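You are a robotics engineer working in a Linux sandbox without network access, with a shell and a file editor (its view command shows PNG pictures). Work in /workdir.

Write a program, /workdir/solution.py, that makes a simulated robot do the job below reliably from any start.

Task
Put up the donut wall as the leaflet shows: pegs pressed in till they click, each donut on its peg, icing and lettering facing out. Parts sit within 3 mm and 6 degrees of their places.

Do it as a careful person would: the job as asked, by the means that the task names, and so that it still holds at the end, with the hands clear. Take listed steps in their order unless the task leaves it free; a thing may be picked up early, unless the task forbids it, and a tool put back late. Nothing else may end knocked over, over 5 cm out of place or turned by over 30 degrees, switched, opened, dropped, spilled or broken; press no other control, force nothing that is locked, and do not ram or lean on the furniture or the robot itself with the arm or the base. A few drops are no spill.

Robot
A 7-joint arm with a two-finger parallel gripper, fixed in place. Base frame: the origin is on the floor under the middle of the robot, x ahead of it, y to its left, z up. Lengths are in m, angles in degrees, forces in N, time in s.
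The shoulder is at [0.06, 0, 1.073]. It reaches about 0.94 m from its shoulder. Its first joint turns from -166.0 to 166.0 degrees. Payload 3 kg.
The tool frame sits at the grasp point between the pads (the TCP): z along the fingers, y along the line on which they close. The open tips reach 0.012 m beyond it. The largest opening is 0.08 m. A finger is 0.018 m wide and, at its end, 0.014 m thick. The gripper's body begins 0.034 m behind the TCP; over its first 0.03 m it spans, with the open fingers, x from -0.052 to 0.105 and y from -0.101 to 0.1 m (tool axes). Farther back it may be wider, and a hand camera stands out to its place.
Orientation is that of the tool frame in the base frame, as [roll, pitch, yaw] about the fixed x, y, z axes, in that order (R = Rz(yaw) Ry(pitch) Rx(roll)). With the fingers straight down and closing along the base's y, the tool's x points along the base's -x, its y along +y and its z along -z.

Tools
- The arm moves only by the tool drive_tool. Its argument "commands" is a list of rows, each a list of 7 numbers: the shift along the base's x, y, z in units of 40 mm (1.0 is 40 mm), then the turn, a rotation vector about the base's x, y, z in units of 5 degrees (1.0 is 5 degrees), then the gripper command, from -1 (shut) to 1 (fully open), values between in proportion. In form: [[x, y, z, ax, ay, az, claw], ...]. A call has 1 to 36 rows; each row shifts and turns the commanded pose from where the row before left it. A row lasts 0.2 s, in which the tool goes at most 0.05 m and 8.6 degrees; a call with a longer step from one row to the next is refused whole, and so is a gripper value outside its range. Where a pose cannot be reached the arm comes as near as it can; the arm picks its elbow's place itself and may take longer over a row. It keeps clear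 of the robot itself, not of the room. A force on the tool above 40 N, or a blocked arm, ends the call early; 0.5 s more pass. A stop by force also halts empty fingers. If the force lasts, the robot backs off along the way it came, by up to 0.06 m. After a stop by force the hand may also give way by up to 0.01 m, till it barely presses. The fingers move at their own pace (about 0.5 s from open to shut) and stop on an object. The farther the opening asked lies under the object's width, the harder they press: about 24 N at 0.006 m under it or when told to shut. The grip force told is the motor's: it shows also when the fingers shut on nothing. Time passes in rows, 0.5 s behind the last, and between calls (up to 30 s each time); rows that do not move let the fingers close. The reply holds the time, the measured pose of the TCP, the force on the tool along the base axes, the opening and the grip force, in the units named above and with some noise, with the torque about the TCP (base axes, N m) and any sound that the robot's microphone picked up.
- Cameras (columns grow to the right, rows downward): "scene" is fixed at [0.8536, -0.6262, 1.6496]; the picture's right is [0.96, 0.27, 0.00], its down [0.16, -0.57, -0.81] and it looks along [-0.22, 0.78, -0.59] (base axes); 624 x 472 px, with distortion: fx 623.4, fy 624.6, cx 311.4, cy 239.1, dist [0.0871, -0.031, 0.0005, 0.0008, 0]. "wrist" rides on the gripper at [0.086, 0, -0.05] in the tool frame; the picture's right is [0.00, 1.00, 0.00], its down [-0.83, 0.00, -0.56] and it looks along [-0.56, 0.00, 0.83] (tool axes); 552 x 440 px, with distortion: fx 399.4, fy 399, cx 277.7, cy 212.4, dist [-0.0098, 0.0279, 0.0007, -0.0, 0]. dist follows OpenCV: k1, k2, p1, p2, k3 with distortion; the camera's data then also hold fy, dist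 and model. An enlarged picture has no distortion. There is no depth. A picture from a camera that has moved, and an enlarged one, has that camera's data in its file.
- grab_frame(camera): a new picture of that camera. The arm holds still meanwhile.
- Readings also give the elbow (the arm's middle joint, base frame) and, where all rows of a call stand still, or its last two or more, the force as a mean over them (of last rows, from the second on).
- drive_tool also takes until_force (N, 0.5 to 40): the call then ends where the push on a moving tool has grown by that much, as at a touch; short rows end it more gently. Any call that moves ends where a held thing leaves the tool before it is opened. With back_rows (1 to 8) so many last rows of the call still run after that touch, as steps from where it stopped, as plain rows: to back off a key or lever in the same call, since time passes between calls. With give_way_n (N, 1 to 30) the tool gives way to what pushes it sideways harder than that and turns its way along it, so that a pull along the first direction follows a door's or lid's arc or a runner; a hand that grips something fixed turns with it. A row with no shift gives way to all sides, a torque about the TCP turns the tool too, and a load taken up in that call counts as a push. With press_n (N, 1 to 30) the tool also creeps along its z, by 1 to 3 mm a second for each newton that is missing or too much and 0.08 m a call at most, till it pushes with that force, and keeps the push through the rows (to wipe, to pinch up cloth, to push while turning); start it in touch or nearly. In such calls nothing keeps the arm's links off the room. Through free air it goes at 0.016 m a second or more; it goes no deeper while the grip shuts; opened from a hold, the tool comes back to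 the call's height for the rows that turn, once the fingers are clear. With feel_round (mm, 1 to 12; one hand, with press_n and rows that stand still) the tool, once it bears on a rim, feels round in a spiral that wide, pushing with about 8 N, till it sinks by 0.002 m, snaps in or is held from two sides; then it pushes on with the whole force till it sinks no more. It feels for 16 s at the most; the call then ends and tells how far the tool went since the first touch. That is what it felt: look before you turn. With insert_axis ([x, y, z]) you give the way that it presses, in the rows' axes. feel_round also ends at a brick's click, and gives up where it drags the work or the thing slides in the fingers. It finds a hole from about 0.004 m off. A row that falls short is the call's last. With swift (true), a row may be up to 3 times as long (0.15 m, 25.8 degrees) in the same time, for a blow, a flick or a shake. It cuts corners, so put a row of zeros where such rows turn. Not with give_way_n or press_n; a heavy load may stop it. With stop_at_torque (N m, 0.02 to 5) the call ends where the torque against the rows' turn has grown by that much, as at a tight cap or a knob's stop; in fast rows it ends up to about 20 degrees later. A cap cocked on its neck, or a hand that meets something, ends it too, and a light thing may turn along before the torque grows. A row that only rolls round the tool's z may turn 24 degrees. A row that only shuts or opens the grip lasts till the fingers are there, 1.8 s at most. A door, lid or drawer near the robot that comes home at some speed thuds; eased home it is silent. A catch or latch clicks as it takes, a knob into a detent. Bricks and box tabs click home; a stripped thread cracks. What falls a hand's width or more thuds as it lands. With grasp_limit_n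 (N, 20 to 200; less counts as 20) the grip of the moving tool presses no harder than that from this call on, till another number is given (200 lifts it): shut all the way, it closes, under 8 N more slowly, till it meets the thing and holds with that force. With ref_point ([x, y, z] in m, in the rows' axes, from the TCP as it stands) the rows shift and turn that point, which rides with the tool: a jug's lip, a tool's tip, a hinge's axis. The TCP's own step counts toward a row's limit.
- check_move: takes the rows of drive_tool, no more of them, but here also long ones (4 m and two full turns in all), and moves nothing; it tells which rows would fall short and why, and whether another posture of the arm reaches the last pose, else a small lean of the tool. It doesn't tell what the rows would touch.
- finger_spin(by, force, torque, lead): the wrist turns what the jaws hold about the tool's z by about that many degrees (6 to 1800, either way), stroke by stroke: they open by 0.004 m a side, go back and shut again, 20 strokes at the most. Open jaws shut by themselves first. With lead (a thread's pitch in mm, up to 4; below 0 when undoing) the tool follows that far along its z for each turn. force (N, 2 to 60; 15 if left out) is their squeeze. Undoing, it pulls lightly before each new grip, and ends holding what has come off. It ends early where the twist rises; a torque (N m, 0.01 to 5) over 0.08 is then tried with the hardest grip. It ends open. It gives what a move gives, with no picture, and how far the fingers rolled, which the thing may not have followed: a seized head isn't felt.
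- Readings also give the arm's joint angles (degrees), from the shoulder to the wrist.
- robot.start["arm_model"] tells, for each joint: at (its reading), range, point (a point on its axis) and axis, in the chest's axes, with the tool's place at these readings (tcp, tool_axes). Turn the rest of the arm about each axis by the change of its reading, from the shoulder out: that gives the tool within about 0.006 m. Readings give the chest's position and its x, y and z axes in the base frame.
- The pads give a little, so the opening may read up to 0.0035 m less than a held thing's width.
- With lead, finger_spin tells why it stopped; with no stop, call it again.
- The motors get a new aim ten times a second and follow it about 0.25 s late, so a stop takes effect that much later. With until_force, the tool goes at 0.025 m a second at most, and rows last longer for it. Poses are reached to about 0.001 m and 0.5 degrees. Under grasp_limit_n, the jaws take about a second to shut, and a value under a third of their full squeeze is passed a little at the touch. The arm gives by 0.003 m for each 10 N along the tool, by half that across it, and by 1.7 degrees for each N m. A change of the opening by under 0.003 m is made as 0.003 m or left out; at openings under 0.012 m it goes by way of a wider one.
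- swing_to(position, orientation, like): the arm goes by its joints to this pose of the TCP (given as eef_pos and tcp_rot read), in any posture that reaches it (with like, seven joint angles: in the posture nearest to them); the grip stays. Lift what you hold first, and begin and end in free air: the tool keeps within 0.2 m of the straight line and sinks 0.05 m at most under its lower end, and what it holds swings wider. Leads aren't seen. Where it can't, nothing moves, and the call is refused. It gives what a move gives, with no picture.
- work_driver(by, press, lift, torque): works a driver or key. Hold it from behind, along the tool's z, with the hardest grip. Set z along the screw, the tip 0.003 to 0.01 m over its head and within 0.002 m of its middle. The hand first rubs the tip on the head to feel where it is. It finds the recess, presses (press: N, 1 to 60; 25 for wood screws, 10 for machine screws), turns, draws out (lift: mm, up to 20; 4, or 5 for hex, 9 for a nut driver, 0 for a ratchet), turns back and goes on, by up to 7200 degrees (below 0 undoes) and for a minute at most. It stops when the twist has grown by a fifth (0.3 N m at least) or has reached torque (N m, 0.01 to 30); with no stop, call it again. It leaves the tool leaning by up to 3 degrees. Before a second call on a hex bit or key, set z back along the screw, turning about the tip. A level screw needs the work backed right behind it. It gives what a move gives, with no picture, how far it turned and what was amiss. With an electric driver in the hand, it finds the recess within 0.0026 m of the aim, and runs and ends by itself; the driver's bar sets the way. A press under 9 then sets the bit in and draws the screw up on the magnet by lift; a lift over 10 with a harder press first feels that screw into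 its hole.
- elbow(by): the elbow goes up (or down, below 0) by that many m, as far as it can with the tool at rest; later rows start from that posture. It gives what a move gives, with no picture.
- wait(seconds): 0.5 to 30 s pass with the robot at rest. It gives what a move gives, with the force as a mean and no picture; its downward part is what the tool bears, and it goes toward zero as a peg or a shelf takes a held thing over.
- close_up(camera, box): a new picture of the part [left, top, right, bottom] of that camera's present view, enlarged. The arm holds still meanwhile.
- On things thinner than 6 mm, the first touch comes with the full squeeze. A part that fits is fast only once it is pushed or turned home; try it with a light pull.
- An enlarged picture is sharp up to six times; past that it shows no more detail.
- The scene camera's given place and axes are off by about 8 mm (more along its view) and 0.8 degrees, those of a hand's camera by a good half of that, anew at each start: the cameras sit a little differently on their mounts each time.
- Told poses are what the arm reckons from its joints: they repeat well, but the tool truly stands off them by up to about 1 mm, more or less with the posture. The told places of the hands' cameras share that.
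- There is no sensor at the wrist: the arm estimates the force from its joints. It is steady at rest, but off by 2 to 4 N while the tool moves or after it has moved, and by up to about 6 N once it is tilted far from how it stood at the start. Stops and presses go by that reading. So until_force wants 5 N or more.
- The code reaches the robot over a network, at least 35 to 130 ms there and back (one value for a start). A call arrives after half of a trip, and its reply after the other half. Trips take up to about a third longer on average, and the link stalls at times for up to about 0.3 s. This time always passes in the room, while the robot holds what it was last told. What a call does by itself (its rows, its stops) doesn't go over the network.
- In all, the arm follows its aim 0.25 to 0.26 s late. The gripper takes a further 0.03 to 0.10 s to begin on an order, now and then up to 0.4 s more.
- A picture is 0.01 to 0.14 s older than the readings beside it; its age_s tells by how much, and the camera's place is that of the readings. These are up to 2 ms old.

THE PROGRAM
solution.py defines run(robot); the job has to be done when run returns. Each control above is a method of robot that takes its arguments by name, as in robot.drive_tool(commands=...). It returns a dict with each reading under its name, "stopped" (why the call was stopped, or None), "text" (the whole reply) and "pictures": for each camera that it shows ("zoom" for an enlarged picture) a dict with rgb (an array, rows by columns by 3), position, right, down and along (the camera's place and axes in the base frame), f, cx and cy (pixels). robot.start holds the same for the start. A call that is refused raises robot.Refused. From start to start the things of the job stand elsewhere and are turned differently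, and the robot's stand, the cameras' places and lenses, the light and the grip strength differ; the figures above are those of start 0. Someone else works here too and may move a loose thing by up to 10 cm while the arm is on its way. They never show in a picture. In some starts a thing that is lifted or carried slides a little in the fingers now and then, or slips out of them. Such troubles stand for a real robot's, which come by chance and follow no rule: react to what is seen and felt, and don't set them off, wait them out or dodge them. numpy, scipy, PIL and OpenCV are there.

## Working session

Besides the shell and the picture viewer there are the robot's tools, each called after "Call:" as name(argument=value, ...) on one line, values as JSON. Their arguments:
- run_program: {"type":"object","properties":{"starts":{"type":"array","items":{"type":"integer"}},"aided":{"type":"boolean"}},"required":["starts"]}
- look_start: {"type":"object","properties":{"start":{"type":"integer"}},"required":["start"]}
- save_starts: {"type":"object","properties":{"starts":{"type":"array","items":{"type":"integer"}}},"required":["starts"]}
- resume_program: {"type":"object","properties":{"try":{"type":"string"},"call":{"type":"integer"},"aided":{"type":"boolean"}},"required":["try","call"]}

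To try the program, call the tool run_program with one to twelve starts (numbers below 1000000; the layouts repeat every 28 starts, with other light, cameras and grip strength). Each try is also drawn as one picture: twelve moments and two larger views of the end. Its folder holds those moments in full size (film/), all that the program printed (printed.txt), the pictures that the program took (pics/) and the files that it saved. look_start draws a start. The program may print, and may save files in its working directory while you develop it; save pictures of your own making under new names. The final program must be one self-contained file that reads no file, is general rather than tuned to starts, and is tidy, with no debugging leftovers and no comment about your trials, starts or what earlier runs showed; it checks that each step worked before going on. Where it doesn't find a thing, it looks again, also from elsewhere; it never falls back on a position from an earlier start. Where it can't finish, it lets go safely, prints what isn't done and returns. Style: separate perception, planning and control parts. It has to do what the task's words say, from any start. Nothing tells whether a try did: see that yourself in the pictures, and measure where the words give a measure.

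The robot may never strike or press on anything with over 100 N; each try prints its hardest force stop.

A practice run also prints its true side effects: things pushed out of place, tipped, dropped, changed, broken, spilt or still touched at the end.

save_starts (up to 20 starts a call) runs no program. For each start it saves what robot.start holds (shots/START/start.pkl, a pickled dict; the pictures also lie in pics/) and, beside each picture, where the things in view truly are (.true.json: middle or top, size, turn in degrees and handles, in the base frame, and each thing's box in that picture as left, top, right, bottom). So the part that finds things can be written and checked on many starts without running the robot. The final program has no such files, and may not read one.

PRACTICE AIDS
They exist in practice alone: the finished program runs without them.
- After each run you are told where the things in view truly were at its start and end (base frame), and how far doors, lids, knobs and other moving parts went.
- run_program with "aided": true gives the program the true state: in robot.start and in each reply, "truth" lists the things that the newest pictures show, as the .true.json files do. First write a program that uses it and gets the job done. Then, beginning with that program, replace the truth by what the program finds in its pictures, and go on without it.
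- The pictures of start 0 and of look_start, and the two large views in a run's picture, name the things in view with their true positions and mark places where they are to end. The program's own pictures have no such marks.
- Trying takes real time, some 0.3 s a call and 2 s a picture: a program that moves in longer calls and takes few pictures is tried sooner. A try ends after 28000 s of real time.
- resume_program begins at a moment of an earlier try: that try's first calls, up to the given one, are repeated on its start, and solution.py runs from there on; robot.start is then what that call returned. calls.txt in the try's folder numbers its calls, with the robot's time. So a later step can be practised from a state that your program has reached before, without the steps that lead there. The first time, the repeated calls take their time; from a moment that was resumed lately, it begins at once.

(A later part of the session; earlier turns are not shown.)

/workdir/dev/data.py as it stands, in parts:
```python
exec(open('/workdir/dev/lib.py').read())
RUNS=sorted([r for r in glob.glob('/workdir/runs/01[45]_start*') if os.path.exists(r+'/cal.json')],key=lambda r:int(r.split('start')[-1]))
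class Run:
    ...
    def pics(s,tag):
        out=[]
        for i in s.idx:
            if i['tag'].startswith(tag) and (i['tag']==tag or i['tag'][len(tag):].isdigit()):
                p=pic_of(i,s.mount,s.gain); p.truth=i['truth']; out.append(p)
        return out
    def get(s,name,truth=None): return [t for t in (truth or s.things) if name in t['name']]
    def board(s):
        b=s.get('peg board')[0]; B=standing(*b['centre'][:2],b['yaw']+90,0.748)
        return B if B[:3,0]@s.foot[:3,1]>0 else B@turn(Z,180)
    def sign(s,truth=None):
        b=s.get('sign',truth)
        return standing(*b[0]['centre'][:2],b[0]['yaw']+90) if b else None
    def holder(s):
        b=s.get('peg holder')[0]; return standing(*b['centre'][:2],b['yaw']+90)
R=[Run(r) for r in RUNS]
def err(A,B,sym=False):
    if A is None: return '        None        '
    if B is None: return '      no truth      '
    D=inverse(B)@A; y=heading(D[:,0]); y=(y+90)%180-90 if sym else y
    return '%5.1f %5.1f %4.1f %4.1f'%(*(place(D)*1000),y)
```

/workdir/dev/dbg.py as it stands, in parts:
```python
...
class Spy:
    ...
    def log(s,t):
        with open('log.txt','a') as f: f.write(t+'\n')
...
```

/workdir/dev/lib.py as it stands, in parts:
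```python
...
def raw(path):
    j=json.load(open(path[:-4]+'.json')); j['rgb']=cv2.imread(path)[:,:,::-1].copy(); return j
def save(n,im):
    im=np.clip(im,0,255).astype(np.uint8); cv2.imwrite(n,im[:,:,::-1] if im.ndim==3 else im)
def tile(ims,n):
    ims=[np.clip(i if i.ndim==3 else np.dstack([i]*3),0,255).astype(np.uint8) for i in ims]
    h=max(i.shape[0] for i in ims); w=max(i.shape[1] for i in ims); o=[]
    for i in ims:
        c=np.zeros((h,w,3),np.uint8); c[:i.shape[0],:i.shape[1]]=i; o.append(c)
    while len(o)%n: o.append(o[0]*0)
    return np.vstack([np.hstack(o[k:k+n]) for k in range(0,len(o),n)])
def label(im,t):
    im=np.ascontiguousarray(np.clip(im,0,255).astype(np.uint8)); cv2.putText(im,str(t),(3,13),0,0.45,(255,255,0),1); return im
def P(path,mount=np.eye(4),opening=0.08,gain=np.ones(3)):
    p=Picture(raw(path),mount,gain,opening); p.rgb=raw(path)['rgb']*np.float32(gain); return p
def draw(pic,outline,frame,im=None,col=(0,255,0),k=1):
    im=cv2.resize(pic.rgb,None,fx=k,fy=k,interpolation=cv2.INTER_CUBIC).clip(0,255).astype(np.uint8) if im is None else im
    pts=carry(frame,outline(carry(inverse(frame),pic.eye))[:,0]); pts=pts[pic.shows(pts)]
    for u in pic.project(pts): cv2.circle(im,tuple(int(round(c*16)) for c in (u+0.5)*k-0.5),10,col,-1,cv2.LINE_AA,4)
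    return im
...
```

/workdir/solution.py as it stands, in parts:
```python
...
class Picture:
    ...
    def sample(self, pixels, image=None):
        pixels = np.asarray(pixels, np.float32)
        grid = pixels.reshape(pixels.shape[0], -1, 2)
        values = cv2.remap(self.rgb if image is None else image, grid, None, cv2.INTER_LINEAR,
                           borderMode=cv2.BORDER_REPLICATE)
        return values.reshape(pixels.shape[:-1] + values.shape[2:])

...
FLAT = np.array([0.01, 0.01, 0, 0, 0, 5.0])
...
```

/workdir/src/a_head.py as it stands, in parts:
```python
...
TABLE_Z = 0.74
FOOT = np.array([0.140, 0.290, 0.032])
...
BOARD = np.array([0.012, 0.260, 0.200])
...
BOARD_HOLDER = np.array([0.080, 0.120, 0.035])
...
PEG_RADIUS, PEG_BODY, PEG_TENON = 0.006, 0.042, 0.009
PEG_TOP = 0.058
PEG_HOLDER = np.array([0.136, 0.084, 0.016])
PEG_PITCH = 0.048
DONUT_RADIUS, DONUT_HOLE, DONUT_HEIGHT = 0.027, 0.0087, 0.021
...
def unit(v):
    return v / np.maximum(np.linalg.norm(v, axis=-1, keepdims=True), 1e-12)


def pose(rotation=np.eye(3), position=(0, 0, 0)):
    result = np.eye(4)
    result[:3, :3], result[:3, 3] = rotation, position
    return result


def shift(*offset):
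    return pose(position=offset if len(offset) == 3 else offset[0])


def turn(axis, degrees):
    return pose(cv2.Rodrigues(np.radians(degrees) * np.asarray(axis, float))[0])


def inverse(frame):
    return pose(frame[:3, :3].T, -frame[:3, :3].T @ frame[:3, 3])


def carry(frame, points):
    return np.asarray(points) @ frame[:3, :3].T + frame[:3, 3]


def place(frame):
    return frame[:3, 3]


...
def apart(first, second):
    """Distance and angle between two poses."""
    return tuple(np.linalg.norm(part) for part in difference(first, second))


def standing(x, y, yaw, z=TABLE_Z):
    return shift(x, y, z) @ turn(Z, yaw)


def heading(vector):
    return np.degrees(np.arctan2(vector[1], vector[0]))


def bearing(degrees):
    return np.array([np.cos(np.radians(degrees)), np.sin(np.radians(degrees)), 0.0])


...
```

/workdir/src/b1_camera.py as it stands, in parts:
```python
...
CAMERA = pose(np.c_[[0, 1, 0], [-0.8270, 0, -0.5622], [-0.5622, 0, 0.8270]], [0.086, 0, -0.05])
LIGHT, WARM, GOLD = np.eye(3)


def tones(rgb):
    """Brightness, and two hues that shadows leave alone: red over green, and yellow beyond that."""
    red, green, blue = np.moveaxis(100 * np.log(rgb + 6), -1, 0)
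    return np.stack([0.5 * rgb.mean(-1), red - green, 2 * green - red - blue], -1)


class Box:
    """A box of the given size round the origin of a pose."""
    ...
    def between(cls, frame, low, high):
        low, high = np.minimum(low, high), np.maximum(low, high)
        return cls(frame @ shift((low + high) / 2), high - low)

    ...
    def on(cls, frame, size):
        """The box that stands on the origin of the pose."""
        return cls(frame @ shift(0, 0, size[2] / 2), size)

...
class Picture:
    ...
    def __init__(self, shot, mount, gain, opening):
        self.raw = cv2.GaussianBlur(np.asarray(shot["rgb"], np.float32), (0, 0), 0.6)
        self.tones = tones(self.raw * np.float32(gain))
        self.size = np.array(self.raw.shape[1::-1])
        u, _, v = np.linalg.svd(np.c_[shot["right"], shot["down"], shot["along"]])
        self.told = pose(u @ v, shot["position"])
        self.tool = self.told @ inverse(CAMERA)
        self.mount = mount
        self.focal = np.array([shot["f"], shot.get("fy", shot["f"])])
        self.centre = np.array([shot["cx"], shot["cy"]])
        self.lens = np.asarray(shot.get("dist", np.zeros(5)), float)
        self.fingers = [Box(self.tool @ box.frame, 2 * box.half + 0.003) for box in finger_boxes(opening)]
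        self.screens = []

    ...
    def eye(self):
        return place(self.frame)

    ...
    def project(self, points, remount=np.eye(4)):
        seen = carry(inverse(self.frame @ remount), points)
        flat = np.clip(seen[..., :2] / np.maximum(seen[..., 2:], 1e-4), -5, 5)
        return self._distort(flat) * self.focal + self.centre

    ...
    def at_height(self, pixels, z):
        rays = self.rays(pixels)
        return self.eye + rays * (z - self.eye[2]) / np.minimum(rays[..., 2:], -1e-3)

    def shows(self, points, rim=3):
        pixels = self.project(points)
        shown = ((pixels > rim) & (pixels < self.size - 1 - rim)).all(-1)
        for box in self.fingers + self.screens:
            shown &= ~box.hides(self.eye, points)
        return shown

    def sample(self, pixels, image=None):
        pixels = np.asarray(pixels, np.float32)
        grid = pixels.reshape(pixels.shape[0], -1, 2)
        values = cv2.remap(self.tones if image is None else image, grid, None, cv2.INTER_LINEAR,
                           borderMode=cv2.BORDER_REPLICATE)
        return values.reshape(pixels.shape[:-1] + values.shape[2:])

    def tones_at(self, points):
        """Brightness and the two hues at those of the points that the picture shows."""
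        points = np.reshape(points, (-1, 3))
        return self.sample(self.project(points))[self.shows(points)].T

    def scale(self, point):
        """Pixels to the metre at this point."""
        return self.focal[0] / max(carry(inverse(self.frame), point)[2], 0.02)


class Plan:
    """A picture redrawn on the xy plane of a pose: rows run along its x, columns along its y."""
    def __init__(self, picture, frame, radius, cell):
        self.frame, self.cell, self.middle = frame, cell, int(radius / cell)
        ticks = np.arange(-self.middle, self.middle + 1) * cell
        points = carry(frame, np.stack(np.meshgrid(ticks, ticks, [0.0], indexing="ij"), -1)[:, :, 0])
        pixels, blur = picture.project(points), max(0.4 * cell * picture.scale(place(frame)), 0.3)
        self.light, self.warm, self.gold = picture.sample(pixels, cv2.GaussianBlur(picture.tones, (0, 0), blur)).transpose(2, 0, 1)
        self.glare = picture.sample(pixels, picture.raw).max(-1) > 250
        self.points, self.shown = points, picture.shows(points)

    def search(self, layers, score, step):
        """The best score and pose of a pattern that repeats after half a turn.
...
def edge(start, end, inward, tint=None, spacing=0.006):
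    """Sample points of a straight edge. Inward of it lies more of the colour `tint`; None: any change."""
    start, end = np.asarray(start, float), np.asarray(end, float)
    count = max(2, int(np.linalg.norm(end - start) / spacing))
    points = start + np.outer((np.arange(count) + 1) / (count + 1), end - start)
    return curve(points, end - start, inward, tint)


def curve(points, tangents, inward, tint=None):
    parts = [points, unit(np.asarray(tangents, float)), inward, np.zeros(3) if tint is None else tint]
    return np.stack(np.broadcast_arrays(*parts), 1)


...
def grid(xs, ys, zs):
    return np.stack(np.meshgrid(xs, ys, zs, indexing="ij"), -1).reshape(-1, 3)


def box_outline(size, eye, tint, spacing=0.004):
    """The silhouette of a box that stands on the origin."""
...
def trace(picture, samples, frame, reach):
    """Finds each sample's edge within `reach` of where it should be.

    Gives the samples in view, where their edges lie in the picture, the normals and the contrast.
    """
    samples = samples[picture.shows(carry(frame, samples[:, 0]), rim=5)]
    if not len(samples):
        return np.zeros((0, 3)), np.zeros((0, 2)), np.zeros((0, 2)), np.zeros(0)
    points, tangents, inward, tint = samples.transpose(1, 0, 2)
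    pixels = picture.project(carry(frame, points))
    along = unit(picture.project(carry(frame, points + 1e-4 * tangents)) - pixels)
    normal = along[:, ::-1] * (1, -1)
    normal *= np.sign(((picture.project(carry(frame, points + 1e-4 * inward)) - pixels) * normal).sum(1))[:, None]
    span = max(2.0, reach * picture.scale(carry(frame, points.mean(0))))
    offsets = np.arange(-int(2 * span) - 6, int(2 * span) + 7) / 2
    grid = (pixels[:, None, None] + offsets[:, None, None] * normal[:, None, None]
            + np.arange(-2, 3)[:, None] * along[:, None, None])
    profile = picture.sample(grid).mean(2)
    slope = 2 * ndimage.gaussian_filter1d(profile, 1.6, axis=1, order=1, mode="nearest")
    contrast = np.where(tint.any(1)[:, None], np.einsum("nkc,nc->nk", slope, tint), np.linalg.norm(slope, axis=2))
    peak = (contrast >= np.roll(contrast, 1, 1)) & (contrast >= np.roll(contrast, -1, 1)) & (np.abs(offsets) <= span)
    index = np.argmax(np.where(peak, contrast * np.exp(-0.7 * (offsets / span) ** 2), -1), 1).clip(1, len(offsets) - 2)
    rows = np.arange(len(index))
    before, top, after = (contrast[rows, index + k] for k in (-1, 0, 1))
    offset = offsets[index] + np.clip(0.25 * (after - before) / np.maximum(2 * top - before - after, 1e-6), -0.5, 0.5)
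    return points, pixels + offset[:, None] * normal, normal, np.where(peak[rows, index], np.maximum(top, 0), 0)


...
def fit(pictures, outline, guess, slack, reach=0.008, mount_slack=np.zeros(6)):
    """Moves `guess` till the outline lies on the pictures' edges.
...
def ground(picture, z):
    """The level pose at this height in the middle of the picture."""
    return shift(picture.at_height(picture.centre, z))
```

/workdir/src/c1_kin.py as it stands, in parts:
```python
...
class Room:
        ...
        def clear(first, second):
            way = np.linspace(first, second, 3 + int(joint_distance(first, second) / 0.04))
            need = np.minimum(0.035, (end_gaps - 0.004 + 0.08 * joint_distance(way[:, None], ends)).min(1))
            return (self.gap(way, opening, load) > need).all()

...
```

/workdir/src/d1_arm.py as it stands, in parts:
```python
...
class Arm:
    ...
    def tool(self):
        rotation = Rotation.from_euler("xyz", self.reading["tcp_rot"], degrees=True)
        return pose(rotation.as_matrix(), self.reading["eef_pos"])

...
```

View /workdir/dev/g.png

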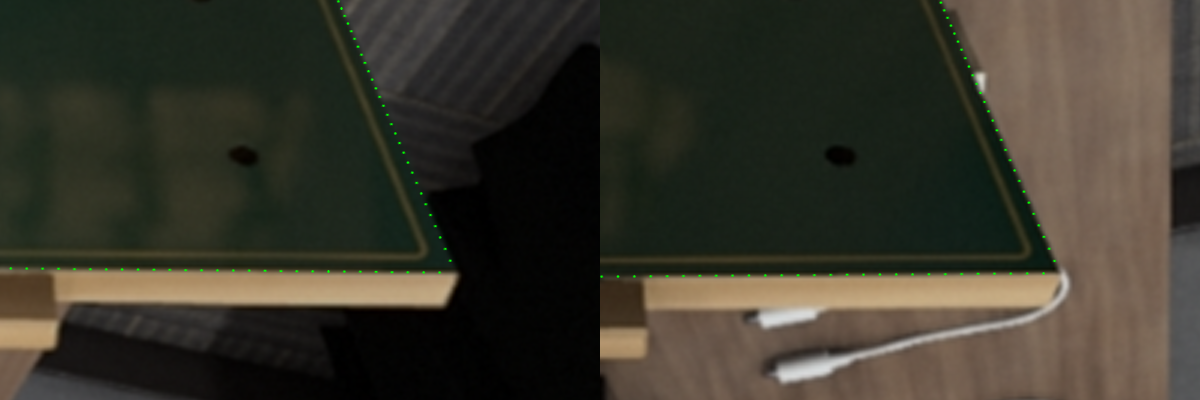

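```bash
cd /workdir && cat > src/b3_small.py <<'E'
# ------------------------------------------------------------------------------------------------
# Perception: the pegs
# ------------------------------------------------------------------------------------------------
PEG_SEATS = grid([-PEG_PITCH / 2, PEG_PITCH / 2], [-PEG_PITCH, 0, PEG_PITCH], [PEG_TOP])


def is_brass(warm, gold):
    return (gold > 42) & (warm > 14)


def peg_outline(eye):
    """The silhouette of a peg's body."""
    angles = np.arctan2(eye[1], eye[0]) + np.linspace(0, 2 * np.pi, 24, endpoint=False)
    out = np.c_[np.cos(angles), np.sin(angles), 0 * angles]
    end = -PEG_BODY * ((out @ eye > PEG_RADIUS) == (eye[2] > -PEG_BODY / 2))
    parts = [curve(PEG_RADIUS * out + np.outer(end, Z), np.cross(Z, out), -out + np.outer(np.sign(-end - 0.02), -Z), GOLD)]
    graze = np.arccos(min(1, PEG_RADIUS / np.linalg.norm(eye[:2])))
    if graze > 1:
        for side in (bearing(np.degrees(angles[0] + graze)), bearing(np.degrees(angles[0] - graze))):
            parts.append(edge(PEG_RADIUS * side, PEG_RADIUS * side - PEG_BODY * Z, -side, GOLD, 0.003))
    return np.concatenate(parts)


def shows_peg(picture, peg):
    """Whether there is brass along the peg's axis; None if that is hidden."""
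    _, warm, gold = picture.tones_at(carry(peg, grid([-0.002, 0.002], [-0.002, 0.002], np.linspace(-0.036, -0.004, 9))))
    return np.mean(is_brass(warm, gold)) > 0.3 if len(warm) > 12 else None


def find_peg_holder(picture):
    """The block of pale wood in which pegs stand, or None."""
    centre = ground(picture, TABLE_Z + PEG_HOLDER[2])
    cell = 0.002 if picture.scale(place(centre)) > 1200 else 0.003
    plan = Plan(picture, centre, 150 * cell, cell)
    wood = (plan.gold > 5) & (plan.warm > 7) & (plan.light > 12) | plan.glare

    def score(mean):
        inside = np.min([mean(0, (0, i * 0.038), (0, j * 0.064)) for i in (-1, 1) for j in (-1, 1)], 0)
        flanks = [mean(0, (side * 0.046, side * 0.06), (-0.06, 0.06)) for side in (-1, 1)]
        flanks += [mean(0, (-0.036, 0.036), (side * 0.072, side * 0.086)) for side in (-1, 1)]
        return inside - np.mean(flanks, 0) + 4 * np.minimum(mean(1, (-0.045, 0.045), (-0.07, 0.07)), 0.05)

    strength, frame = plan.search([wood, is_brass(plan.warm, plan.gold)], score, 4.0)
    if strength < 0.55:
        return None
    frame, support, _ = fit([picture], lambda eye: box_outline(PEG_HOLDER, eye, GOLD),
                            standing(*place(frame)[:2], heading(frame[:, 0])), FLAT)
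    return frame if support > 0.5 else None


def fit_peg(pictures, guess):
    """The standing peg near the guess, or None."""
    peg, support, _ = fit(pictures, peg_outline, guess, [0.005, 0.005, 0.0004, 0.5, 0.5, 0], 0.006)
    return peg if support > 0.5 and shows_peg(pictures[-1], peg) else None


# ------------------------------------------------------------------------------------------------
# Perception: the donuts
# ------------------------------------------------------------------------------------------------
def donut_outline(eye):
    """The outer silhouette of a donut, and that of its hole."""
    angles = np.linspace(0, 2 * np.pi, 48, endpoint=False)
    out = np.c_[np.cos(angles), np.sin(angles), 0 * angles]
    ring, tube = (DONUT_RADIUS + DONUT_HOLE) / 2, np.array([1, 1, 0]) * (DONUT_RADIUS - DONUT_HOLE) / 2 + Z * DONUT_HEIGHT / 2
    sight = unit(eye - ring * out)
    normal = unit(out * np.abs(sight[:, 2:]) - Z * np.sign(sight[:, 2:]) * (sight * out).sum(1, keepdims=True))
    parts = []
    for side in (1, -1):
        points = ring * out + side * tube * unit(tube * normal)
        tangents = np.roll(points, -1, 0) - np.roll(points, 1, 0)
        samples = curve(points, tangents, -side * normal)
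        if side > 0:
            parts.append(samples)
        elif abs(unit(eye)[2]) > 0.68:
            parts.append(samples[(np.abs(out @ unit(eye)) > 0.85 * (1 - unit(eye)[2] ** 2))][::2])
    return np.concatenate(parts)


def icing_of(light, warm, gold):
    """Names the colour of a donut's face from samples of it."""
    shares = {"pink": (gold < -38) & (warm > 20), "brown": (warm > 27) & (gold > -38) & (gold < 14) & (light < 45),
              "white": (warm < 13) & (np.abs(gold - 4) < 12) & (light > 18), "dough": (warm > 15) & (gold > 18)}
    name = max(shares, key=lambda key: np.sum(shares[key]))
    return name if len(warm) and np.mean(shares[name]) > 0.35 else None


def face_of(picture, donut):
    """The colour of the donut's face that is turned to the camera."""
    side = np.sign(carry(inverse(donut), picture.eye)[2])
    spots = [radius * bearing(angle) + side * 0.009 * Z for radius in (0.015, 0.018, 0.021) for angle in range(0, 360, 6)]
    return icing_of(*picture.tones_at(carry(donut, spots)))


def find_donuts(picture, height=TABLE_Z):
    """The donuts that lie flat or nearly so, each as its colour and pose."""
    cell = 0.002
    plan = Plan(picture, ground(picture, height + 0.018), 0.45, cell)
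    layers = cv2.GaussianBlur(np.dstack([22 * np.log(plan.light + 6), plan.warm, 0.6 * plan.gold]), (0, 0), 1.3)

    def ring(image, radius):
        steps = [np.round(radius * bearing(angle)[:2] / cell).astype(int) for angle in range(0, 360, 30)]
        return np.array([np.roll(image, -step, (0, 1)) for step in steps])

    body = ring(layers, 0.018)
    mean = body.mean(0)
    stands_out = np.sort(np.linalg.norm(ring(layers, 0.034) - mean, axis=-1), 0)[2:7].mean(0)
    score = stands_out + 0.3 * np.minimum(np.linalg.norm(layers - mean, axis=-1), 20)
    score -= np.linalg.norm(body - mean, axis=-1).mean(0)
    score *= ring(plan.shown, 0.022).all(0)
    peaks = np.argwhere((score > 7) & (score == ndimage.maximum_filter(score, 21)))
    found = []
    for row, column in sorted(peaks.tolist(), key=lambda peak: -score[tuple(peak)])[:12]:
        guess = shift(picture.at_height(picture.project(plan.points[row, column]), height + 0.0145))
        donut, support = fit_donut([picture], guess, 0.006)
        colour = face_of(picture, donut)
        if colour and support > 0.45 and all(apart(donut, other)[0] > 0.03 for _, other in found):
            found.append((colour, donut)); donut.flags; found[-1]=(colour,donut); DBG.append((colour,round(float(score[row,column])),round(float(support),2)))
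    return found
DBG=[]

def fit_donut(pictures, guess, reach=0.004):
    return fit(pictures, donut_outline, guess, [0.006, 0.006, 0.003, 8, 8, 0], reach)[:2]
E
sed -i 's/PEG_HOLDER = np.array(\[0.136, 0.084, 0.016\])/PEG_HOLDER = np.array([0.084, 0.136, 0.016])/' src/a_head.py
sed -i "s/b=s.get('peg holder')\[0\]; return standing(\*b\['centre'\]\[:2\],b\['yaw'\]+90)/b=s.get('peg holder'); b=b[0]; return standing(*b['centre'][:2],b['yaw']+(90 if b['size'][0]>b['size'][1] else 0))/" dev/data.py
cat > dev/t14.py <<'E'
exec(open('/workdir/dev/data.py').read())
for r in R:
    B=r.board(); out=[]; H=r.holder(); pg=np.array([t['centre'] for t in r.get('donut peg')]); pg[:,2]=0.798
    for p in r.pics('left')+r.pics('pegs'):
        p.screens=[Box.on(r.foot,FOOT+0.01),Box.on(B,BOARD+[0.01,0.01,0.02]),Box.on(B@shift(0,0,-0.008),BOARD_HOLDER+0.006)]
        h=find_peg_holder(p); out.append(err(h,H,True))
        if h is not None: out[-1]+=' '+''.join({None:'?',True:'1',False:'0'}[shows_peg(p,h@shift(s))] for s in PEG_SEATS)
    for p in r.pics('pegs')+r.pics('peg'):
        G=[h@shift(s) for s in PEG_SEATS]
        if len(out)>2: G=[min(G,key=lambda g:np.linalg.norm((place(g)-place(p.tool))[:2]))]
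        E=[]
        for g in G:
            f=fit_peg([p],g)
            if f is not None: E.append(min(place(f)-pg,key=np.linalg.norm)@p.tool[:3,:3]*1000)
        out.append('%d %s'%(len(E),np.mean(E,0).round(1))+(' sd%.1f'%np.std(E,0).max() if len(E)>1 else ''))
    print('%2d'%r.n,' | '.join(o for o in out))
E
python dev/t14.py
cat > dev/t15.py <<'E'
exec(open('/workdir/dev/data.py').read())
for r in R:
    t0=time.time();out=[]
    for p in r.pics('search')[-1:]+r.pics('right')+r.pics('left'):
        lf=r.foot@shift(0.085,0,0)@turn(Y,35)
        p.screens=[Box.on(r.foot,FOOT),Box.between(lf,(0,-0.5,0),(0.01,-0.02,0.34))]
        DBG.clear(); D=find_donuts(p); T=r.get('ring',p.truth); T=[t for t in T if p.shows(np.array([t['centre']]),rim=25)[0]]; s=''
        for (c,d),g in zip(D,DBG):
            t=min(r.get('ring',p.truth) or [dict(centre=[0,0,0],name='')],key=lambda t:np.linalg.norm(place(d)-t['centre'])); e=np.linalg.norm((place(d)-t['centre'])[:2])
            if e<0.02 and c in t['name']: s+=' %s%d/%d:%.0f'%(c[0],g[1],g[2]*10,e*1000); T=[u for u in T if u is not t]
            else: s+=' FALSE%s'%(g,)
        out.append(s+''.join(' MISS-'+t['name'][:5] for t in T))
    print('%2d'%r.n,' |'.join(out),'%.1fs'%(time.time()-t0))
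E
python dev/t15.py
```

```text
 5   1.1  -2.7 -0.5  0.1 100111 |  -0.3  -1.5  3.2  0.2 111111 | 0 nan | 0 nan | 0 nan
 8         None         |  -0.2  -1.6  1.0  0.0 111111 | 0 nan | 0 nan | 0 nan
10   1.5  -1.8 -0.5  0.5 111111 |  -1.0  -0.7  1.5  0.6 111111 | 1 [ 0.8 -0.4 -1.1] | 0 nan
11  -2.1   0.9 -0.1  0.2 111111 |  -0.3  -0.7  1.9  0.3 111111 | 0 nan | 0 nan | 0 nan
12  -0.9   1.7  4.7  0.4 000000 |   0.0   0.8  1.8  0.2 111111 | 0 nan | 0 nan | 0 nan
13  -0.1  -0.5  6.5 -0.4 111111 |  -0.4  -0.8  4.1 -0.1 111111 | 1 [ 2.1 -0.4 -3.7] | 0 nan | 0 nan
14  -1.0  -2.3  4.1 -0.5 111111 |  -0.6  -2.2  1.6 -0.5 111111 | 0 nan | 0 nan | 0 nan
15   2.9  -1.5  0.7  0.0 111111 |   2.1  -0.8  4.7  0.2 111111 | 0 nan | 0 nan | 0 nan
17   0.4  -0.7  4.1  0.3 111111 |   0.6  -1.4  4.2  0.1 111111 | 1 [-1.6 -1.6 -4.6] | 0 nan | 0 nan
18  -2.9   1.7  0.0  0.6 001000 |  -1.1  -0.8  4.0  0.6 111111 | 0 nan | 0 nan | 0 nan
19   1.4  -1.0  6.1  0.1 111111 |   1.4  -1.0  3.0  0.1 111111 | 0 nan | 0 nan | 0 nan
20  -0.1  -1.6  0.4  0.7 000000 |   1.0  -0.9  1.8  0.6 111111 | 0 nan | 0 nan | 0 nan
21   0.8   0.7  3.5  0.1 111111 |  -0.8   0.4  2.1  0.3 111111 | 1 [ 0.3 -1.5 -1.8] | 0 nan | 0 nan
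 5  p40/9:1 w38/9:3 p38/9:2 w37/9:2 b20/5:4 b14/6:2 | p41/9:1 w38/10:1 p37/9:1 w24/10:1 b19/5:8 MISS-brown | 2.3s
 8  p44/7:4 p33/9:2 w22/9:2 b13/8:2 | p43/7:2 w23/9:2 w22/9:2 p22/4:10 b15/5:6 b12/7:1 | 2.0s
10  p42/9:1 p40/8:0 w28/10:1 b21/7:2 w19/6:4 b15/5:12 FALSE('white', 8, 0.46) | p40/8:1 p39/8:2 w38/10:1 w22/9:1 b18/6:1 MISS-brown | FALSE('pink', 32, 0.45) FALSE('white', 13, 0.5) 2.3s
11  p39/8:3 w30/10:2 b30/7:4 w28/10:3 b16/5:8 FALSE('white', 9, 0.55) | p47/9:1 p41/9:1 b34/6:2 w28/8:3 w27/9:1 FALSE('white', 8, 0.58) FALSE('white', 8, 0.61) FALSE('white', 7, 0.55) MISS-brown | p41/8:2 2.1s
12  p44/6:2 p43/9:1 w28/9:2 b22/6:3 w22/10:1 MISS-brown | p44/7:1 p43/7:1 b32/6:2 w26/9:3 b23/6:1 w20/8:1 | 2.3s
13  p41/8:1 p41/9:0 b32/7:1 w25/10:2 b19/5:5 | p41/9:1 p40/8:0 b35/5:5 w22/8:2 w19/9:2 b19/7:1 | p41/9:1 w28/8:1 2.3s
14  p41/8:3 p39/9:3 w27/10:2 w26/8:3 b15/7:2 MISS-brown | p42/8:2 p39/7:3 w26/8:2 w25/9:3 MISS-brown MISS-brown | 2.2s
15  p43/8:3 w42/10:2 p38/8:2 b16/6:1 w15/8:3 b15/5:1 | p43/8:3 w43/10:1 p37/7:1 w28/9:1 b16/6:3 b15/8:1 | 2.3s
17  p43/7:4 b13/5:9 FALSE('white', 10, 0.47) | p43/9:3 w36/10:2 w24/8:3 b24/6:1 b14/7:1 FALSE('white', 12, 0.47) | FALSE('white', 10, 0.56) MISS-brown 2.3s
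18  w38/9:1 p35/8:2 w29/10:3 p28/8:2 MISS-brown | w39/10:0 p36/8:1 w30/10:2 MISS-brown MISS-pink  MISS-brown | p35/9:4 2.2s
19  w32/9:2 p29/9:2 w24/9:2 MISS-pink  | w35/10:1 p35/8:2 w27/10:1 b13/7:1 FALSE('white', 8, 0.45) MISS-brown | p29/7:2 FALSE('white', 14, 0.48) FALSE('white', 13, 0.46) 2.2s
20  w41/9:3 p39/7:2 p35/7:4 w31/9:4 b15/6:5 b14/5:4 | w37/10:1 p33/9:4 w28/9:2 FALSE('white', 9, 0.48) MISS-brown MISS-brown | p38/8:3 2.2s
21  p50/9:1 p40/8:2 w35/9:4 b15/4:7 b13/7:1 FALSE('white', 8, 0.48) | p55/7:3 p42/9:2 w35/9:4 w27/9:4 b18/6:3 b16/7:2 FALSE('white', 8, 0.48) FALSE('white', 7, 0.5) | 2.1s
numpy/_core/fromnumeric.py:3860: RuntimeWarning: Mean of empty slice.
  return _methods._mean(a, axis=axis, dtype=dtype,
numpy/_core/_methods.py:144: RuntimeWarning: invalid value encountered in scalar divide
  ret = ret.dtype.type(ret / rcount)
```

```bash
cd /workdir && python - <<'E'
s=open('src/b1_camera.py').read()
s=s.replace('''        self.raw = cv2.GaussianBlur(np.asarray(shot["rgb"], np.float32), (0, 0), 0.6)
        self.tones = tones(self.raw * np.float32(gain))
''','''        self.raw = np.asarray(shot["rgb"], np.float32)
        self.rgb = self.raw * np.float32(gain)
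''')
s=s.replace("self.tones if image is None","self.rgb if image is None")
s=s.replace("return self.sample(self.project(points))[self.shows(points)].T","return tones(self.sample(self.project(points), cv2.GaussianBlur(self.rgb, (0, 0), 0.7))[self.shows(points)])")
s=s.replace('''        self.light, self.warm, self.gold = picture.sample(pixels, cv2.GaussianBlur(picture.tones, (0, 0), blur)).transpose(2, 0, 1)
''','''        self.light, self.warm, self.gold = tones(picture.sample(pixels, cv2.GaussianBlur(picture.rgb, (0, 0), blur)))
''').replace("place(frame)), 0.3)","place(frame)), 0.6)")
s=s.replace('''    red, green, blue = np.moveaxis(100 * np.log(rgb + 6), -1, 0)
    return np.stack([0.5 * rgb.mean(-1), red - green, 2 * green - red - blue], -1)
''','''    return 0.5 * rgb.mean(-1), *np.moveaxis(np.log(rgb + 6) @ HUES.T, -1, 0)
''').replace("LIGHT, WARM, GOLD = np.eye(3)\n","LIGHT, WARM, GOLD = np.eye(3)\nHUES = np.float32([[100, -100, 0], [-100, 200, -100]])\n")
s=s.replace('''mode="nearest")
    contrast =''','''mode="nearest")
    level = 6 + ndimage.gaussian_filter1d(profile, 8, axis=1, mode="nearest")
    slope = np.dstack([0.5 * slope.mean(-1), slope / level @ HUES.T])
    contrast =''')
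open('src/b1_camera.py','w').write(s)
s=open('dev/lib.py').read(); s=s.replace("; p.rgb=raw(path)['rgb']*np.float32(gain)",""); open('dev/lib.py','w').write(s)
s=open('src/b3_small.py').read()
s=s.replace('''def donut_outline(eye):''','''RIM_TINTS = {"pink": unit(WARM - 0.3 * GOLD), "brown": WARM, "dough": unit(WARM + GOLD),
             "white": unit(LIGHT + 0.5 * GOLD)}


def donut_outline(eye, tint):''').replace("curve(points, tangents, -side * normal)","curve(points, tangents, -side * normal, tint if side > 0 else None)")
i=s.index("def find_donuts")
s=s[:i]+'''def fit_donut(pictures, guess, colour, reach=0.004):
    """The donut's pose near the guess, and the share of its outline that was found."""
    return fit(pictures, lambda eye: donut_outline(eye, RIM_TINTS[colour]), guess, [0.006, 0.006, 0.003, 8, 8, 0], reach)[:2]


def find_donuts(picture, height=TABLE_Z):
    """The donuts that lie flat or nearly so, each as its colour and pose."""
    cell = 0.002
    plan = Plan(picture, ground(picture, height + 0.018), 0.45, cell)

    def ring(image, radius):
        steps = [np.round(radius * bearing(angle)[:2] / cell).astype(int) for angle in range(0, 360, 30)]
        return np.array([np.roll(image, -step, (0, 1)) for step in steps])

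    def roundness(layer):
        layer = cv2.GaussianBlur(layer, (0, 0), 1.6)
        body = ring(layer, 0.019)
        return np.sort(np.minimum(body, np.median(body, 0)) - ring(layer, 0.035), 0)[1:7].mean(0)

    light = 30 * np.log(plan.light + 6)
    hollow = np.median(ring(light, 0.018), 0) - cv2.GaussianBlur(light, (0, 0), 1.5)
    score = np.maximum(roundness(plan.warm.clip(8, 50)), np.minimum(roundness(light), 2 * hollow))
    score *= ring(plan.shown, 0.022).all(0)
    peaks = np.argwhere((score > 6) & (score == ndimage.maximum_filter(score, 21)))
    found = []
    for row, column in sorted(peaks.tolist(), key=lambda peak: -score[tuple(peak)])[:12]:
        guess = shift(picture.at_height(picture.project(plan.points[row, column]), height + 0.0145))
        colour = face_of(picture, guess)
        if colour and all(apart(guess, other)[0] > 0.03 for _, other in found):
            donut, support = fit_donut([picture], guess, colour, 0.006)
            if support > 0.4:
                found.append((colour, donut)); DBG.append((colour,round(float(score[row,column])),round(float(support),2)))
    return found
DBG=[]
'''
open('src/b3_small.py','w').write(s)
E
python dev/t14.py 2>&1 | head -13; python dev/t15.py
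```

```text
numpy/_core/fromnumeric.py:3860: RuntimeWarning: Mean of empty slice.
  return _methods._mean(a, axis=axis, dtype=dtype,
numpy/_core/_methods.py:144: RuntimeWarning: invalid value encountered in scalar divide
  ret = ret.dtype.type(ret / rcount)
 5   1.1  -2.7 -1.1  0.1 100110 |  -0.4  -1.4  3.1  0.2 111111 | 3 [ 0.5  1.  -2.9] sd0.7 | 0 nan | 1 [ 0.4  1.3 -2.9]
 8   2.2   0.1  1.3 -0.2 001111 |   0.1  -1.4  1.8  0.1 111111 | 2 [ 1.1  1.5 -1.4] sd0.6 | 0 nan | 0 nan
10   1.5  -1.9 -1.5  0.4 111111 |  -1.2  -0.7  1.6  0.6 111111 | 1 [ 1.1 -0.2 -1. ] | 0 nan
11  -2.1   1.3 -0.4  0.4 111111 |  -0.2  -0.7  1.8  0.2 111111 | 1 [ 0.9  0.2 -1.5] | 0 nan | 0 nan
12  -0.9   1.7  3.9  0.3 000000 |  -0.1   0.9  1.0  0.2 111111 | 0 nan | 0 nan | 0 nan
13  -1.9  -0.5  6.3 -0.2 111111 |  -0.4  -0.7  4.0 -0.2 111111 | 4 [ 1.9  0.1 -3.5] sd0.5 | 0 nan | 0 nan
14  -1.2  -2.0  3.7 -0.4 111111 |  -0.7  -2.1  1.4 -0.5 111111 | 1 [ 1.7  1.1 -0.8] | 0 nan | 0 nan
15   2.5  -1.4  2.5 -0.2 111111 |   2.0  -0.7  4.1  0.1 111111 | 1 [-1.8 -1.5 -4.6] | 0 nan | 0 nan
17   0.6  -1.6  3.5  0.3 111111 |   0.6  -1.4  3.8  0.1 111111 | 3 [ 1.2 -1.2 -3.6] sd1.2 | 0 nan | 0 nan
 5  w45/9:3 w42/9:1 p19/9:2 p19/9:2 b15/7:2 b11/9:1 | w46/10:1 w25/10:1 p21/9:1 p18/9:2 b16/6:4 b12/8:4 | 1.6s
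 8  p24/6:5 w19/9:2 p16/9:2 b10/8:2 | p23/8:3 w20/9:2 w20/9:2 b11/7:1 MISS-brown | 1.4s
10  w29/9:2 p27/5:3 p20/8:0 w18/7:3 b13/8:2 | w44/10:1 p25/7:1 p22/7:2 w21/9:1 b12/8:1 MISS-brown | FALSE('pink', 10, 0.49) 1.5s
11  w30/10:2 w27/10:3 p18/9:5 b18/7:0 b11/8:0 | w27/9:1 w25/8:3 p24/7:1 b23/7:1 p19/8:3 MISS-brown | p20/9:4 1.4s
12  w27/9:1 p22/6:2 p21/6:3 w20/10:1 b17/8:0 b15/7:3 | w23/8:3 b23/7:1 p23/6:1 p21/6:1 b16/7:2 w15/8:1 | 1.3s
13  w24/9:1 p21/9:4 b19/7:4 p19/9:3 b15/5:5 | b23/7:2 w21/8:2 p20/9:2 p19/7:1 w19/7:3 b15/5:7 | w28/7:2 p20/9:5 1.4s
14  w26/10:2 w25/8:3 p22/7:2 p20/7:5 b15/7:7 b10/8:2 | w26/8:2 w24/9:3 p21/5:2 p18/8:3 MISS-brown MISS-brown | 1.4s
15  w50/9:2 p24/7:3 p18/8:2 b15/7:2 w14/7:3 b12/6:2 | w50/9:1 w26/9:0 p24/7:4 p19/8:4 b14/7:1 b13/7:1 | 1.5s
17  p21/7:4 b12/4:4 | w43/10:2 w23/8:3 p22/6:4 b16/6:2 b11/7:0 | b13/5:5 1.4s
18  w46/9:1 w25/10:3 p18/8:3 p17/8:3 b13/6:2 | w48/9:1 w25/10:2 p18/8:1 MISS-brown MISS-pink  MISS-brown | p18/9:5 1.4s
19  w25/9:2 w24/9:2 p18/8:4 MISS-pink  | w41/10:1 w22/10:1 p17/8:4 b10/8:2 MISS-brown | p12/7:3 1.4s
20  w49/9:3 w32/9:3 p18/6:2 p16/8:5 b13/7:2 b12/6:2 | w47/10:1 w28/9:2 p17/9:6 b15/7:1 b13/5:3 | p18/7:2 1.4s
21  w36/9:4 p20/7:5 b14/7:1 b9/8:1 MISS-pink  | p42/5:3 w37/9:3 w25/8:4 p20/9:3 b15/6:1 b13/5:4 | 1.5s
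```

```bash
cd /workdir && cat > dev/t16.py <<'E'
exec(open('/workdir/dev/data.py').read())
ims=[]
def crop(im,c,k,h=130,w=130):
    im=np.pad(im,((h,h),(w,w),(0,0))); x,y=int(c[0]*k),int(c[1]*k); x=min(max(x,0),im.shape[1]-2*w); y=min(max(y,0),im.shape[0]-2*h); return im[y:y+2*h,x:x+2*w]
for r in R:
    if r.n not in (12,13,15): continue
    pg=np.array([t['centre'] for t in r.get('donut peg')]); pg[:,2]=0.798
    for p in r.pics('peg')[:2]:
        g=shift(min(pg,key=lambda g:np.linalg.norm((g-place(p.tool))[:2])))
        f,sup,_=fit([p],peg_outline,g,[0.005, 0.005, 0.0004, 0.5, 0.5, 0], 0.006)
        ims.append(label(crop(draw(p,peg_outline,f,k=2),p.project(place(f)-0.02*Z),2),'%d %.2f %s'%(r.n,sup,((place(f)-place(g))*1000).round(1))))
for r in R:
    for p in r.pics('search')[-1:]+r.pics('right'):
        lf=r.foot@shift(0.085,0,0)@turn(Y,35)
        p.screens=[Box.on(r.foot,FOOT),Box.between(lf,(0,-0.5,0),(0.01,-0.02,0.34))]
        if r.n not in (8,10,11,14,18,19,21): continue
        D=find_donuts(p)
        for t in r.get('ring',p.truth):
            c=np.array(t['centre'])
            if p.shows(c[None],rim=25)[0] and all(np.linalg.norm(place(d)-c)>0.02 for _,d in D): ims.append(label(crop(cv2.resize(p.rgb*1.5,None,fx=3,fy=3),p.project(c),3),r.n))
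save('dev/g.png',tile(ims,6))
E
python dev/t16.py
```

```text
(no output)
```

View /workdir/dev/g.png

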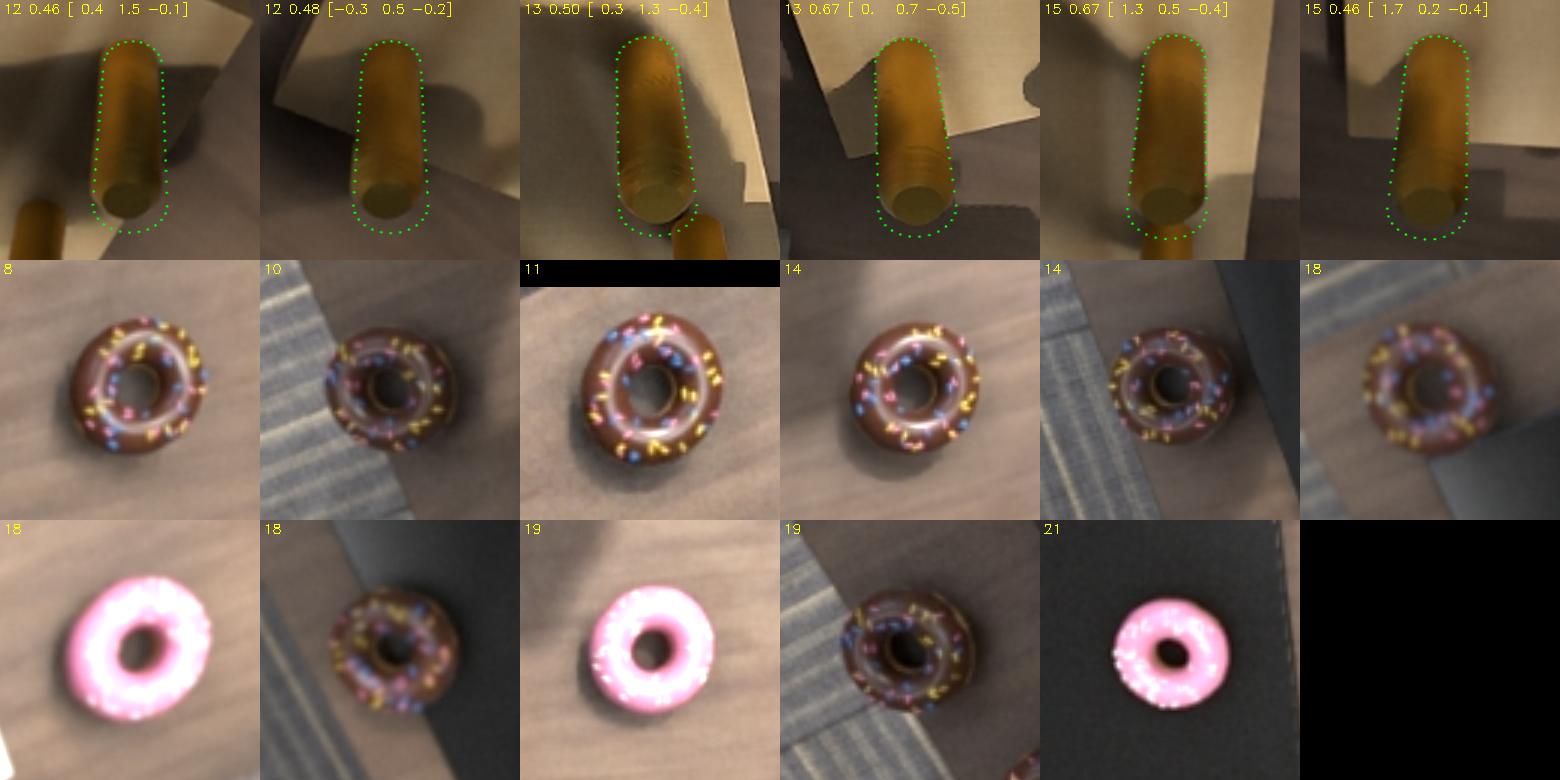

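```bash
cd /workdir && cat > dev/t17.py <<'E'
exec(open('/workdir/dev/data.py').read())
S={}
spots=np.array([radius * bearing(angle) + 0.008 * Z for radius in (0.014, 0.018, 0.022) for angle in range(0, 360, 6)])
for r in R:
    for p in r.pics('search')[-1:]+r.pics('right')+r.pics('donut')[::2]:
        for t in r.get('ring',p.truth):
            l,w,g=p.tones_at(spots+t['centre'])
            if len(l)>170 and t['tilt']<12 and unit(p.eye-t['centre'])[2]>0.7: S.setdefault(t['name'][:5],[]).append([np.median(l),np.median(w),np.median(g),np.percentile(w,75),np.std(g)])
for k,v in S.items(): print(k,len(v)); print(np.percentile(v,[0,3,50,97,100],axis=0).T.round())
E
python dev/t17.py
```

```text
pink  48
[[ 35.  45.  78.  94.  95.]
 [ 18.  21.  36.  45.  46.]
 [-67. -66. -52. -35. -31.]
 [ 25.  29.  41.  47.  47.]
 [  9.   9.  11.  19.  20.]]
brown 46
[[ 14.  19.  29.  43.  44.]
 [ 20.  21.  28.  38.  40.]
 [-22. -22. -19. -16. -14.]
 [ 27.  27.  34.  44.  44.]
 [ 15.  16.  18.  27.  30.]]
white 50
[[ 46.  51.  81. 102. 102.]
 [ -4.  -2.   4.   6.   6.]
 [ -2.  -1.   1.   4.   5.]
 [  3.   3.   7.  10.  10.]
 [  3.   3.   5.  21.  23.]]
```

```bash
cd /workdir && python - <<'E'
s=open('src/b3_small.py').read()
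i=s.index("def icing_of"); j=s.index("def fit_donut")
s=s[:i]+'''def face_of(picture, donut):
    """The colour of the donut's face that is turned to the camera, or None if it is no donut's."""
    side = np.sign(carry(inverse(donut), picture.eye)[2])
    spots = [radius * bearing(angle) + side * 0.008 * Z for radius in (0.014, 0.018, 0.022) for angle in range(0, 360, 6)]
    samples = picture.tones_at(carry(donut, spots))
    if len(samples[0]) < 40:
        return None
    light, warm, gold = np.median(samples, 1)
    if warm < 12:
        return "white" if abs(gold) < 12 and light > 28 else None
    if gold > 14:
        return "dough"
    if gold < -30 or gold < -20 and light > 60:
        return "pink"
    return "brown" if gold < -8 else None


'''+s[j:]
s=s.replace('''    score = np.maximum(roundness(plan.warm.clip(8, 50)), np.minimum(roundness(light), 2 * hollow))
''','''    score = np.maximum(roundness((np.abs(plan.gold + 2) + np.maximum(plan.warm - 18, 0)).clip(6, 36)),
                       np.minimum(roundness(light), 2 * hollow))
''')
i=s.index("    end = -PEG_BODY"); j=s.index("    graze =")
s=s[:i]+'''    inner = (out @ eye > PEG_RADIUS) == (eye[2] > -PEG_BODY / 2)
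    rim = np.where(inner[:, None], PEG_RADIUS * out - PEG_BODY * Z, 0.0053 * out - 0.0015 * Z)
    parts = [curve(rim, np.cross(Z, out), -out + np.outer(2 * inner - 1, Z), GOLD)]
'''+s[j:]
s=s.replace("edge(PEG_RADIUS * side, PEG_RADIUS","edge(PEG_RADIUS * side - 0.003 * Z, PEG_RADIUS")
open('src/b3_small.py','w').write(s)
E
sed -i 's/out.append(.%d %s.%(len(E),np.mean(E,0).round(1))/out.append("%d %s"%(len(E),np.mean(E or [0],0).round(1))/' dev/t14.py; python dev/t14.py | cut -c30-; python dev/t15.py | grep -o -E '^..|MISS-[a-z]*|FALSE[^)]*' | tr '\n' ' '
cat > dev/t18.py <<'E'
exec(open('/workdir/dev/data.py').read())
for r in R:
    ps=r.pics('donut'); idx=[i for i in r.idx if i['tag'].startswith('donut')]; out=[]
    for k in range(len(ps)-1):
        if idx[k]['tag']=='donut1' and idx[k+1]['tag']=='donut2':
            a,b=ps[k:k+2]; T=r.get('ring',b.truth)
            if not T: continue
            t=min(T,key=lambda t:np.linalg.norm(t['centre']-carry(b.tool,[0,0,0.06]))); c=np.array(t['centre'])
            if np.linalg.norm(c-carry(b.tool,[0,0,0.06]))>0.01: continue
            col=t['name'].split()[0]; g=shift(c[0]+0.003,c[1]-0.002,0.7545); s=col[0]+'%2d'%t['tilt']
            for P_ in ([a],[a,b]):
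                f,sup=fit_donut(P_,g,col,0.006); f,sup=fit_donut(P_,f,col,0.002)
                s+=' [%4.1f %4.1f %4.1f t%2.0f s%d]'%(*((place(f)-c)*1000),np.degrees(np.arccos(f[2,2])),sup*10)
            out.append(s)
    if r.n in (5,10,11,12,13,14,18,21): print('\n'.join('%2d '%r.n+' | '.join(out[k:k+2]) for k in range(0,len(out),2)))
E
python dev/t18.py
```

```text
10 |  -0.4  -1.4  3.1  0.2 111111 | 6 [ 1.6  1.2 -2.5] sd0.7 | 1 [ 0.5  0.3 -2.1] | 1 [ 1.3  0.6 -2.2]
11 |   0.1  -1.4  1.8  0.1 111111 | 6 [ 2.   1.3 -1. ] sd0.5 | 1 [ 1.7  1.7 -1. ] | 1 [ 2.   1.5 -0.7]
11 |  -1.2  -0.7  1.6  0.6 111111 | 6 [ 0.8  0.9 -1.1] sd0.5 | 1 [ 1.3 -0.2 -0.6]
11 |  -0.2  -0.7  1.8  0.2 111111 | 6 [ 2.2  0.  -1. ] sd0.8 | 0 0.0 | 1 [ 1.2  0.7 -1.1]
00 |  -0.1   0.9  1.0  0.2 111111 | 4 [-0.4 -0.2 -0.9] sd0.9 | 0 0.0 | 0 0.0
11 |  -0.4  -0.7  4.0 -0.2 111111 | 6 [ 2.8  0.2 -3.1] sd0.8 | 0 0.0 | 1 [ 1.7 -0.1 -3.9]
11 |  -0.7  -2.1  1.4 -0.5 111111 | 6 [ 2.3  1.  -0.5] sd0.9 | 1 [ 1.1  0.5 -0.6] | 0 0.0
11 |   2.0  -0.7  4.1  0.1 111111 | 3 [ 2.5 -0.6 -3.4] sd0.7 | 0 0.0 | 0 0.0
11 |   0.6  -1.4  3.8  0.1 111111 | 3 [ 2.8 -0.6 -3. ] sd1.0 | 0 0.0 | 0 0.0
00 |  -1.1  -0.7  3.5  0.6 111111 | 1 [ 1.2  1.8 -3.1] | 0 0.0 | 0 0.0
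11 |   1.4  -1.0  2.7  0.1 111111 | 6 [ 3.3  0.2 -1.7] sd0.8 | 0 0.0 | 0 0.0
00 |   0.8  -0.9  1.5  0.6 111111 | 6 [ 1.7 -0.5 -0.9] sd0.4 | 1 [ 1.9 -0.8 -0.9] | 1 [ 2.  -1.5 -0.7]
11 |  -0.8   0.5  1.9  0.3 111111 | 6 [ 0.4 -0.1 -1.6] sd0.5 | 1 [ 0.6 -0.8 -1.5] | 1 [ 1.7 -1.1 -1. ]
 5  8 10 11 12 13 14 15 17 FALSE('pink', 9, 0.52 18 19 20 21 MISS-pink 
10 p 0 [ 0.8  0.5 -2.0 t 1 s5] [-0.4 -1.2  0.7 t 4 s5] | b 0 [ 0.6  1.1 -1.9 t 1 s6] [-0.7 -0.4  0.4 t 3 s5]
10 w16 [-0.4  0.2  0.3 t16 s7] [-1.1 -0.0  0.8 t17 s7]
11 p 0 [-0.4  0.3  0.6 t 5 s6] [-0.0 -0.0  1.1 t 7 s6] | b 0 [ 1.8  0.9  0.5 t 7 s5] [ 0.6  0.3  1.0 t11 s4]
11 w12 [-0.1  0.4 -0.2 t12 s8] [-0.5  0.2 -0.0 t12 s8] | w10 [-0.5  0.4  0.7 t 9 s8] [-0.4  0.3  0.7 t 8 s7]
12 p17 [ 1.8  0.6 -0.2 t12 s7] [ 2.1  0.8 -0.9 t13 s6] | b 0 [ 3.3  1.9 -3.2 t 2 s7] [ 1.6  0.5 -0.1 t 5 s5]
12 w10 [ 1.2  0.4 -0.3 t11 s8] [ 1.6  0.6 -0.6 t10 s7] | w10 [ 0.8  1.5 -0.4 t10 s8] [ 0.4  0.9 -0.5 t11 s6]
12 p16 [ 1.6  0.2  0.0 t24 s6] [ 0.9  0.5 -0.3 t14 s5]
13 p 0 [-0.7  0.6  0.5 t 1 s6] [-1.1 -0.4  1.5 t 3 s5] | w17 [ 0.2  0.1 -0.8 t17 s7] [-0.2  0.0 -0.5 t18 s7]
14 p 0 [-0.1 -1.1  1.4 t 4 s6] [-0.0 -1.0  0.8 t 3 s5] | b 0 [ 1.5  1.8 -3.0 t 1 s6] [-0.7  0.8 -0.2 t 4 s5]
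14 w 0 [-0.9 -1.1 -0.3 t 2 s8] [-1.1 -1.3  0.3 t 2 s7] | w10 [-0.8 -0.8 -0.0 t 8 s8] [-0.9 -0.7  0.4 t10 s7]
14 p12 [-0.4  0.3 -0.5 t18 s5] [-0.9 -0.3 -1.0 t13 s4]
18 p 0 [-0.3  0.6  1.1 t 3 s5] [-0.7  0.5  1.3 t 6 s5] | b 5 [ 1.2  0.2 -2.0 t 3 s6] [-0.1  0.2  0.3 t 2 s4]
18 w 0 [-0.5 -0.2  1.5 t 3 s8] [-0.4 -0.2  1.1 t 2 s7] | w11 [-0.7  0.3 -0.7 t12 s7] [-0.8  0.3 -0.5 t12 s7]
21 p 0 [-0.9  1.4  1.6 t 5 s7] [-1.1  1.2  0.9 t 3 s6] | b 0 [ 1.2  2.8 -2.5 t 2 s6] [-0.0  1.3  0.4 t 4 s4]
21 w 0 [-0.1  1.0  0.7 t 1 s8] [ 0.1  0.9  0.3 t 0 s7] | b14 [ 2.5  1.2 -3.8 t16 s7] [ 0.0  1.2 -1.5 t13 s6]
```

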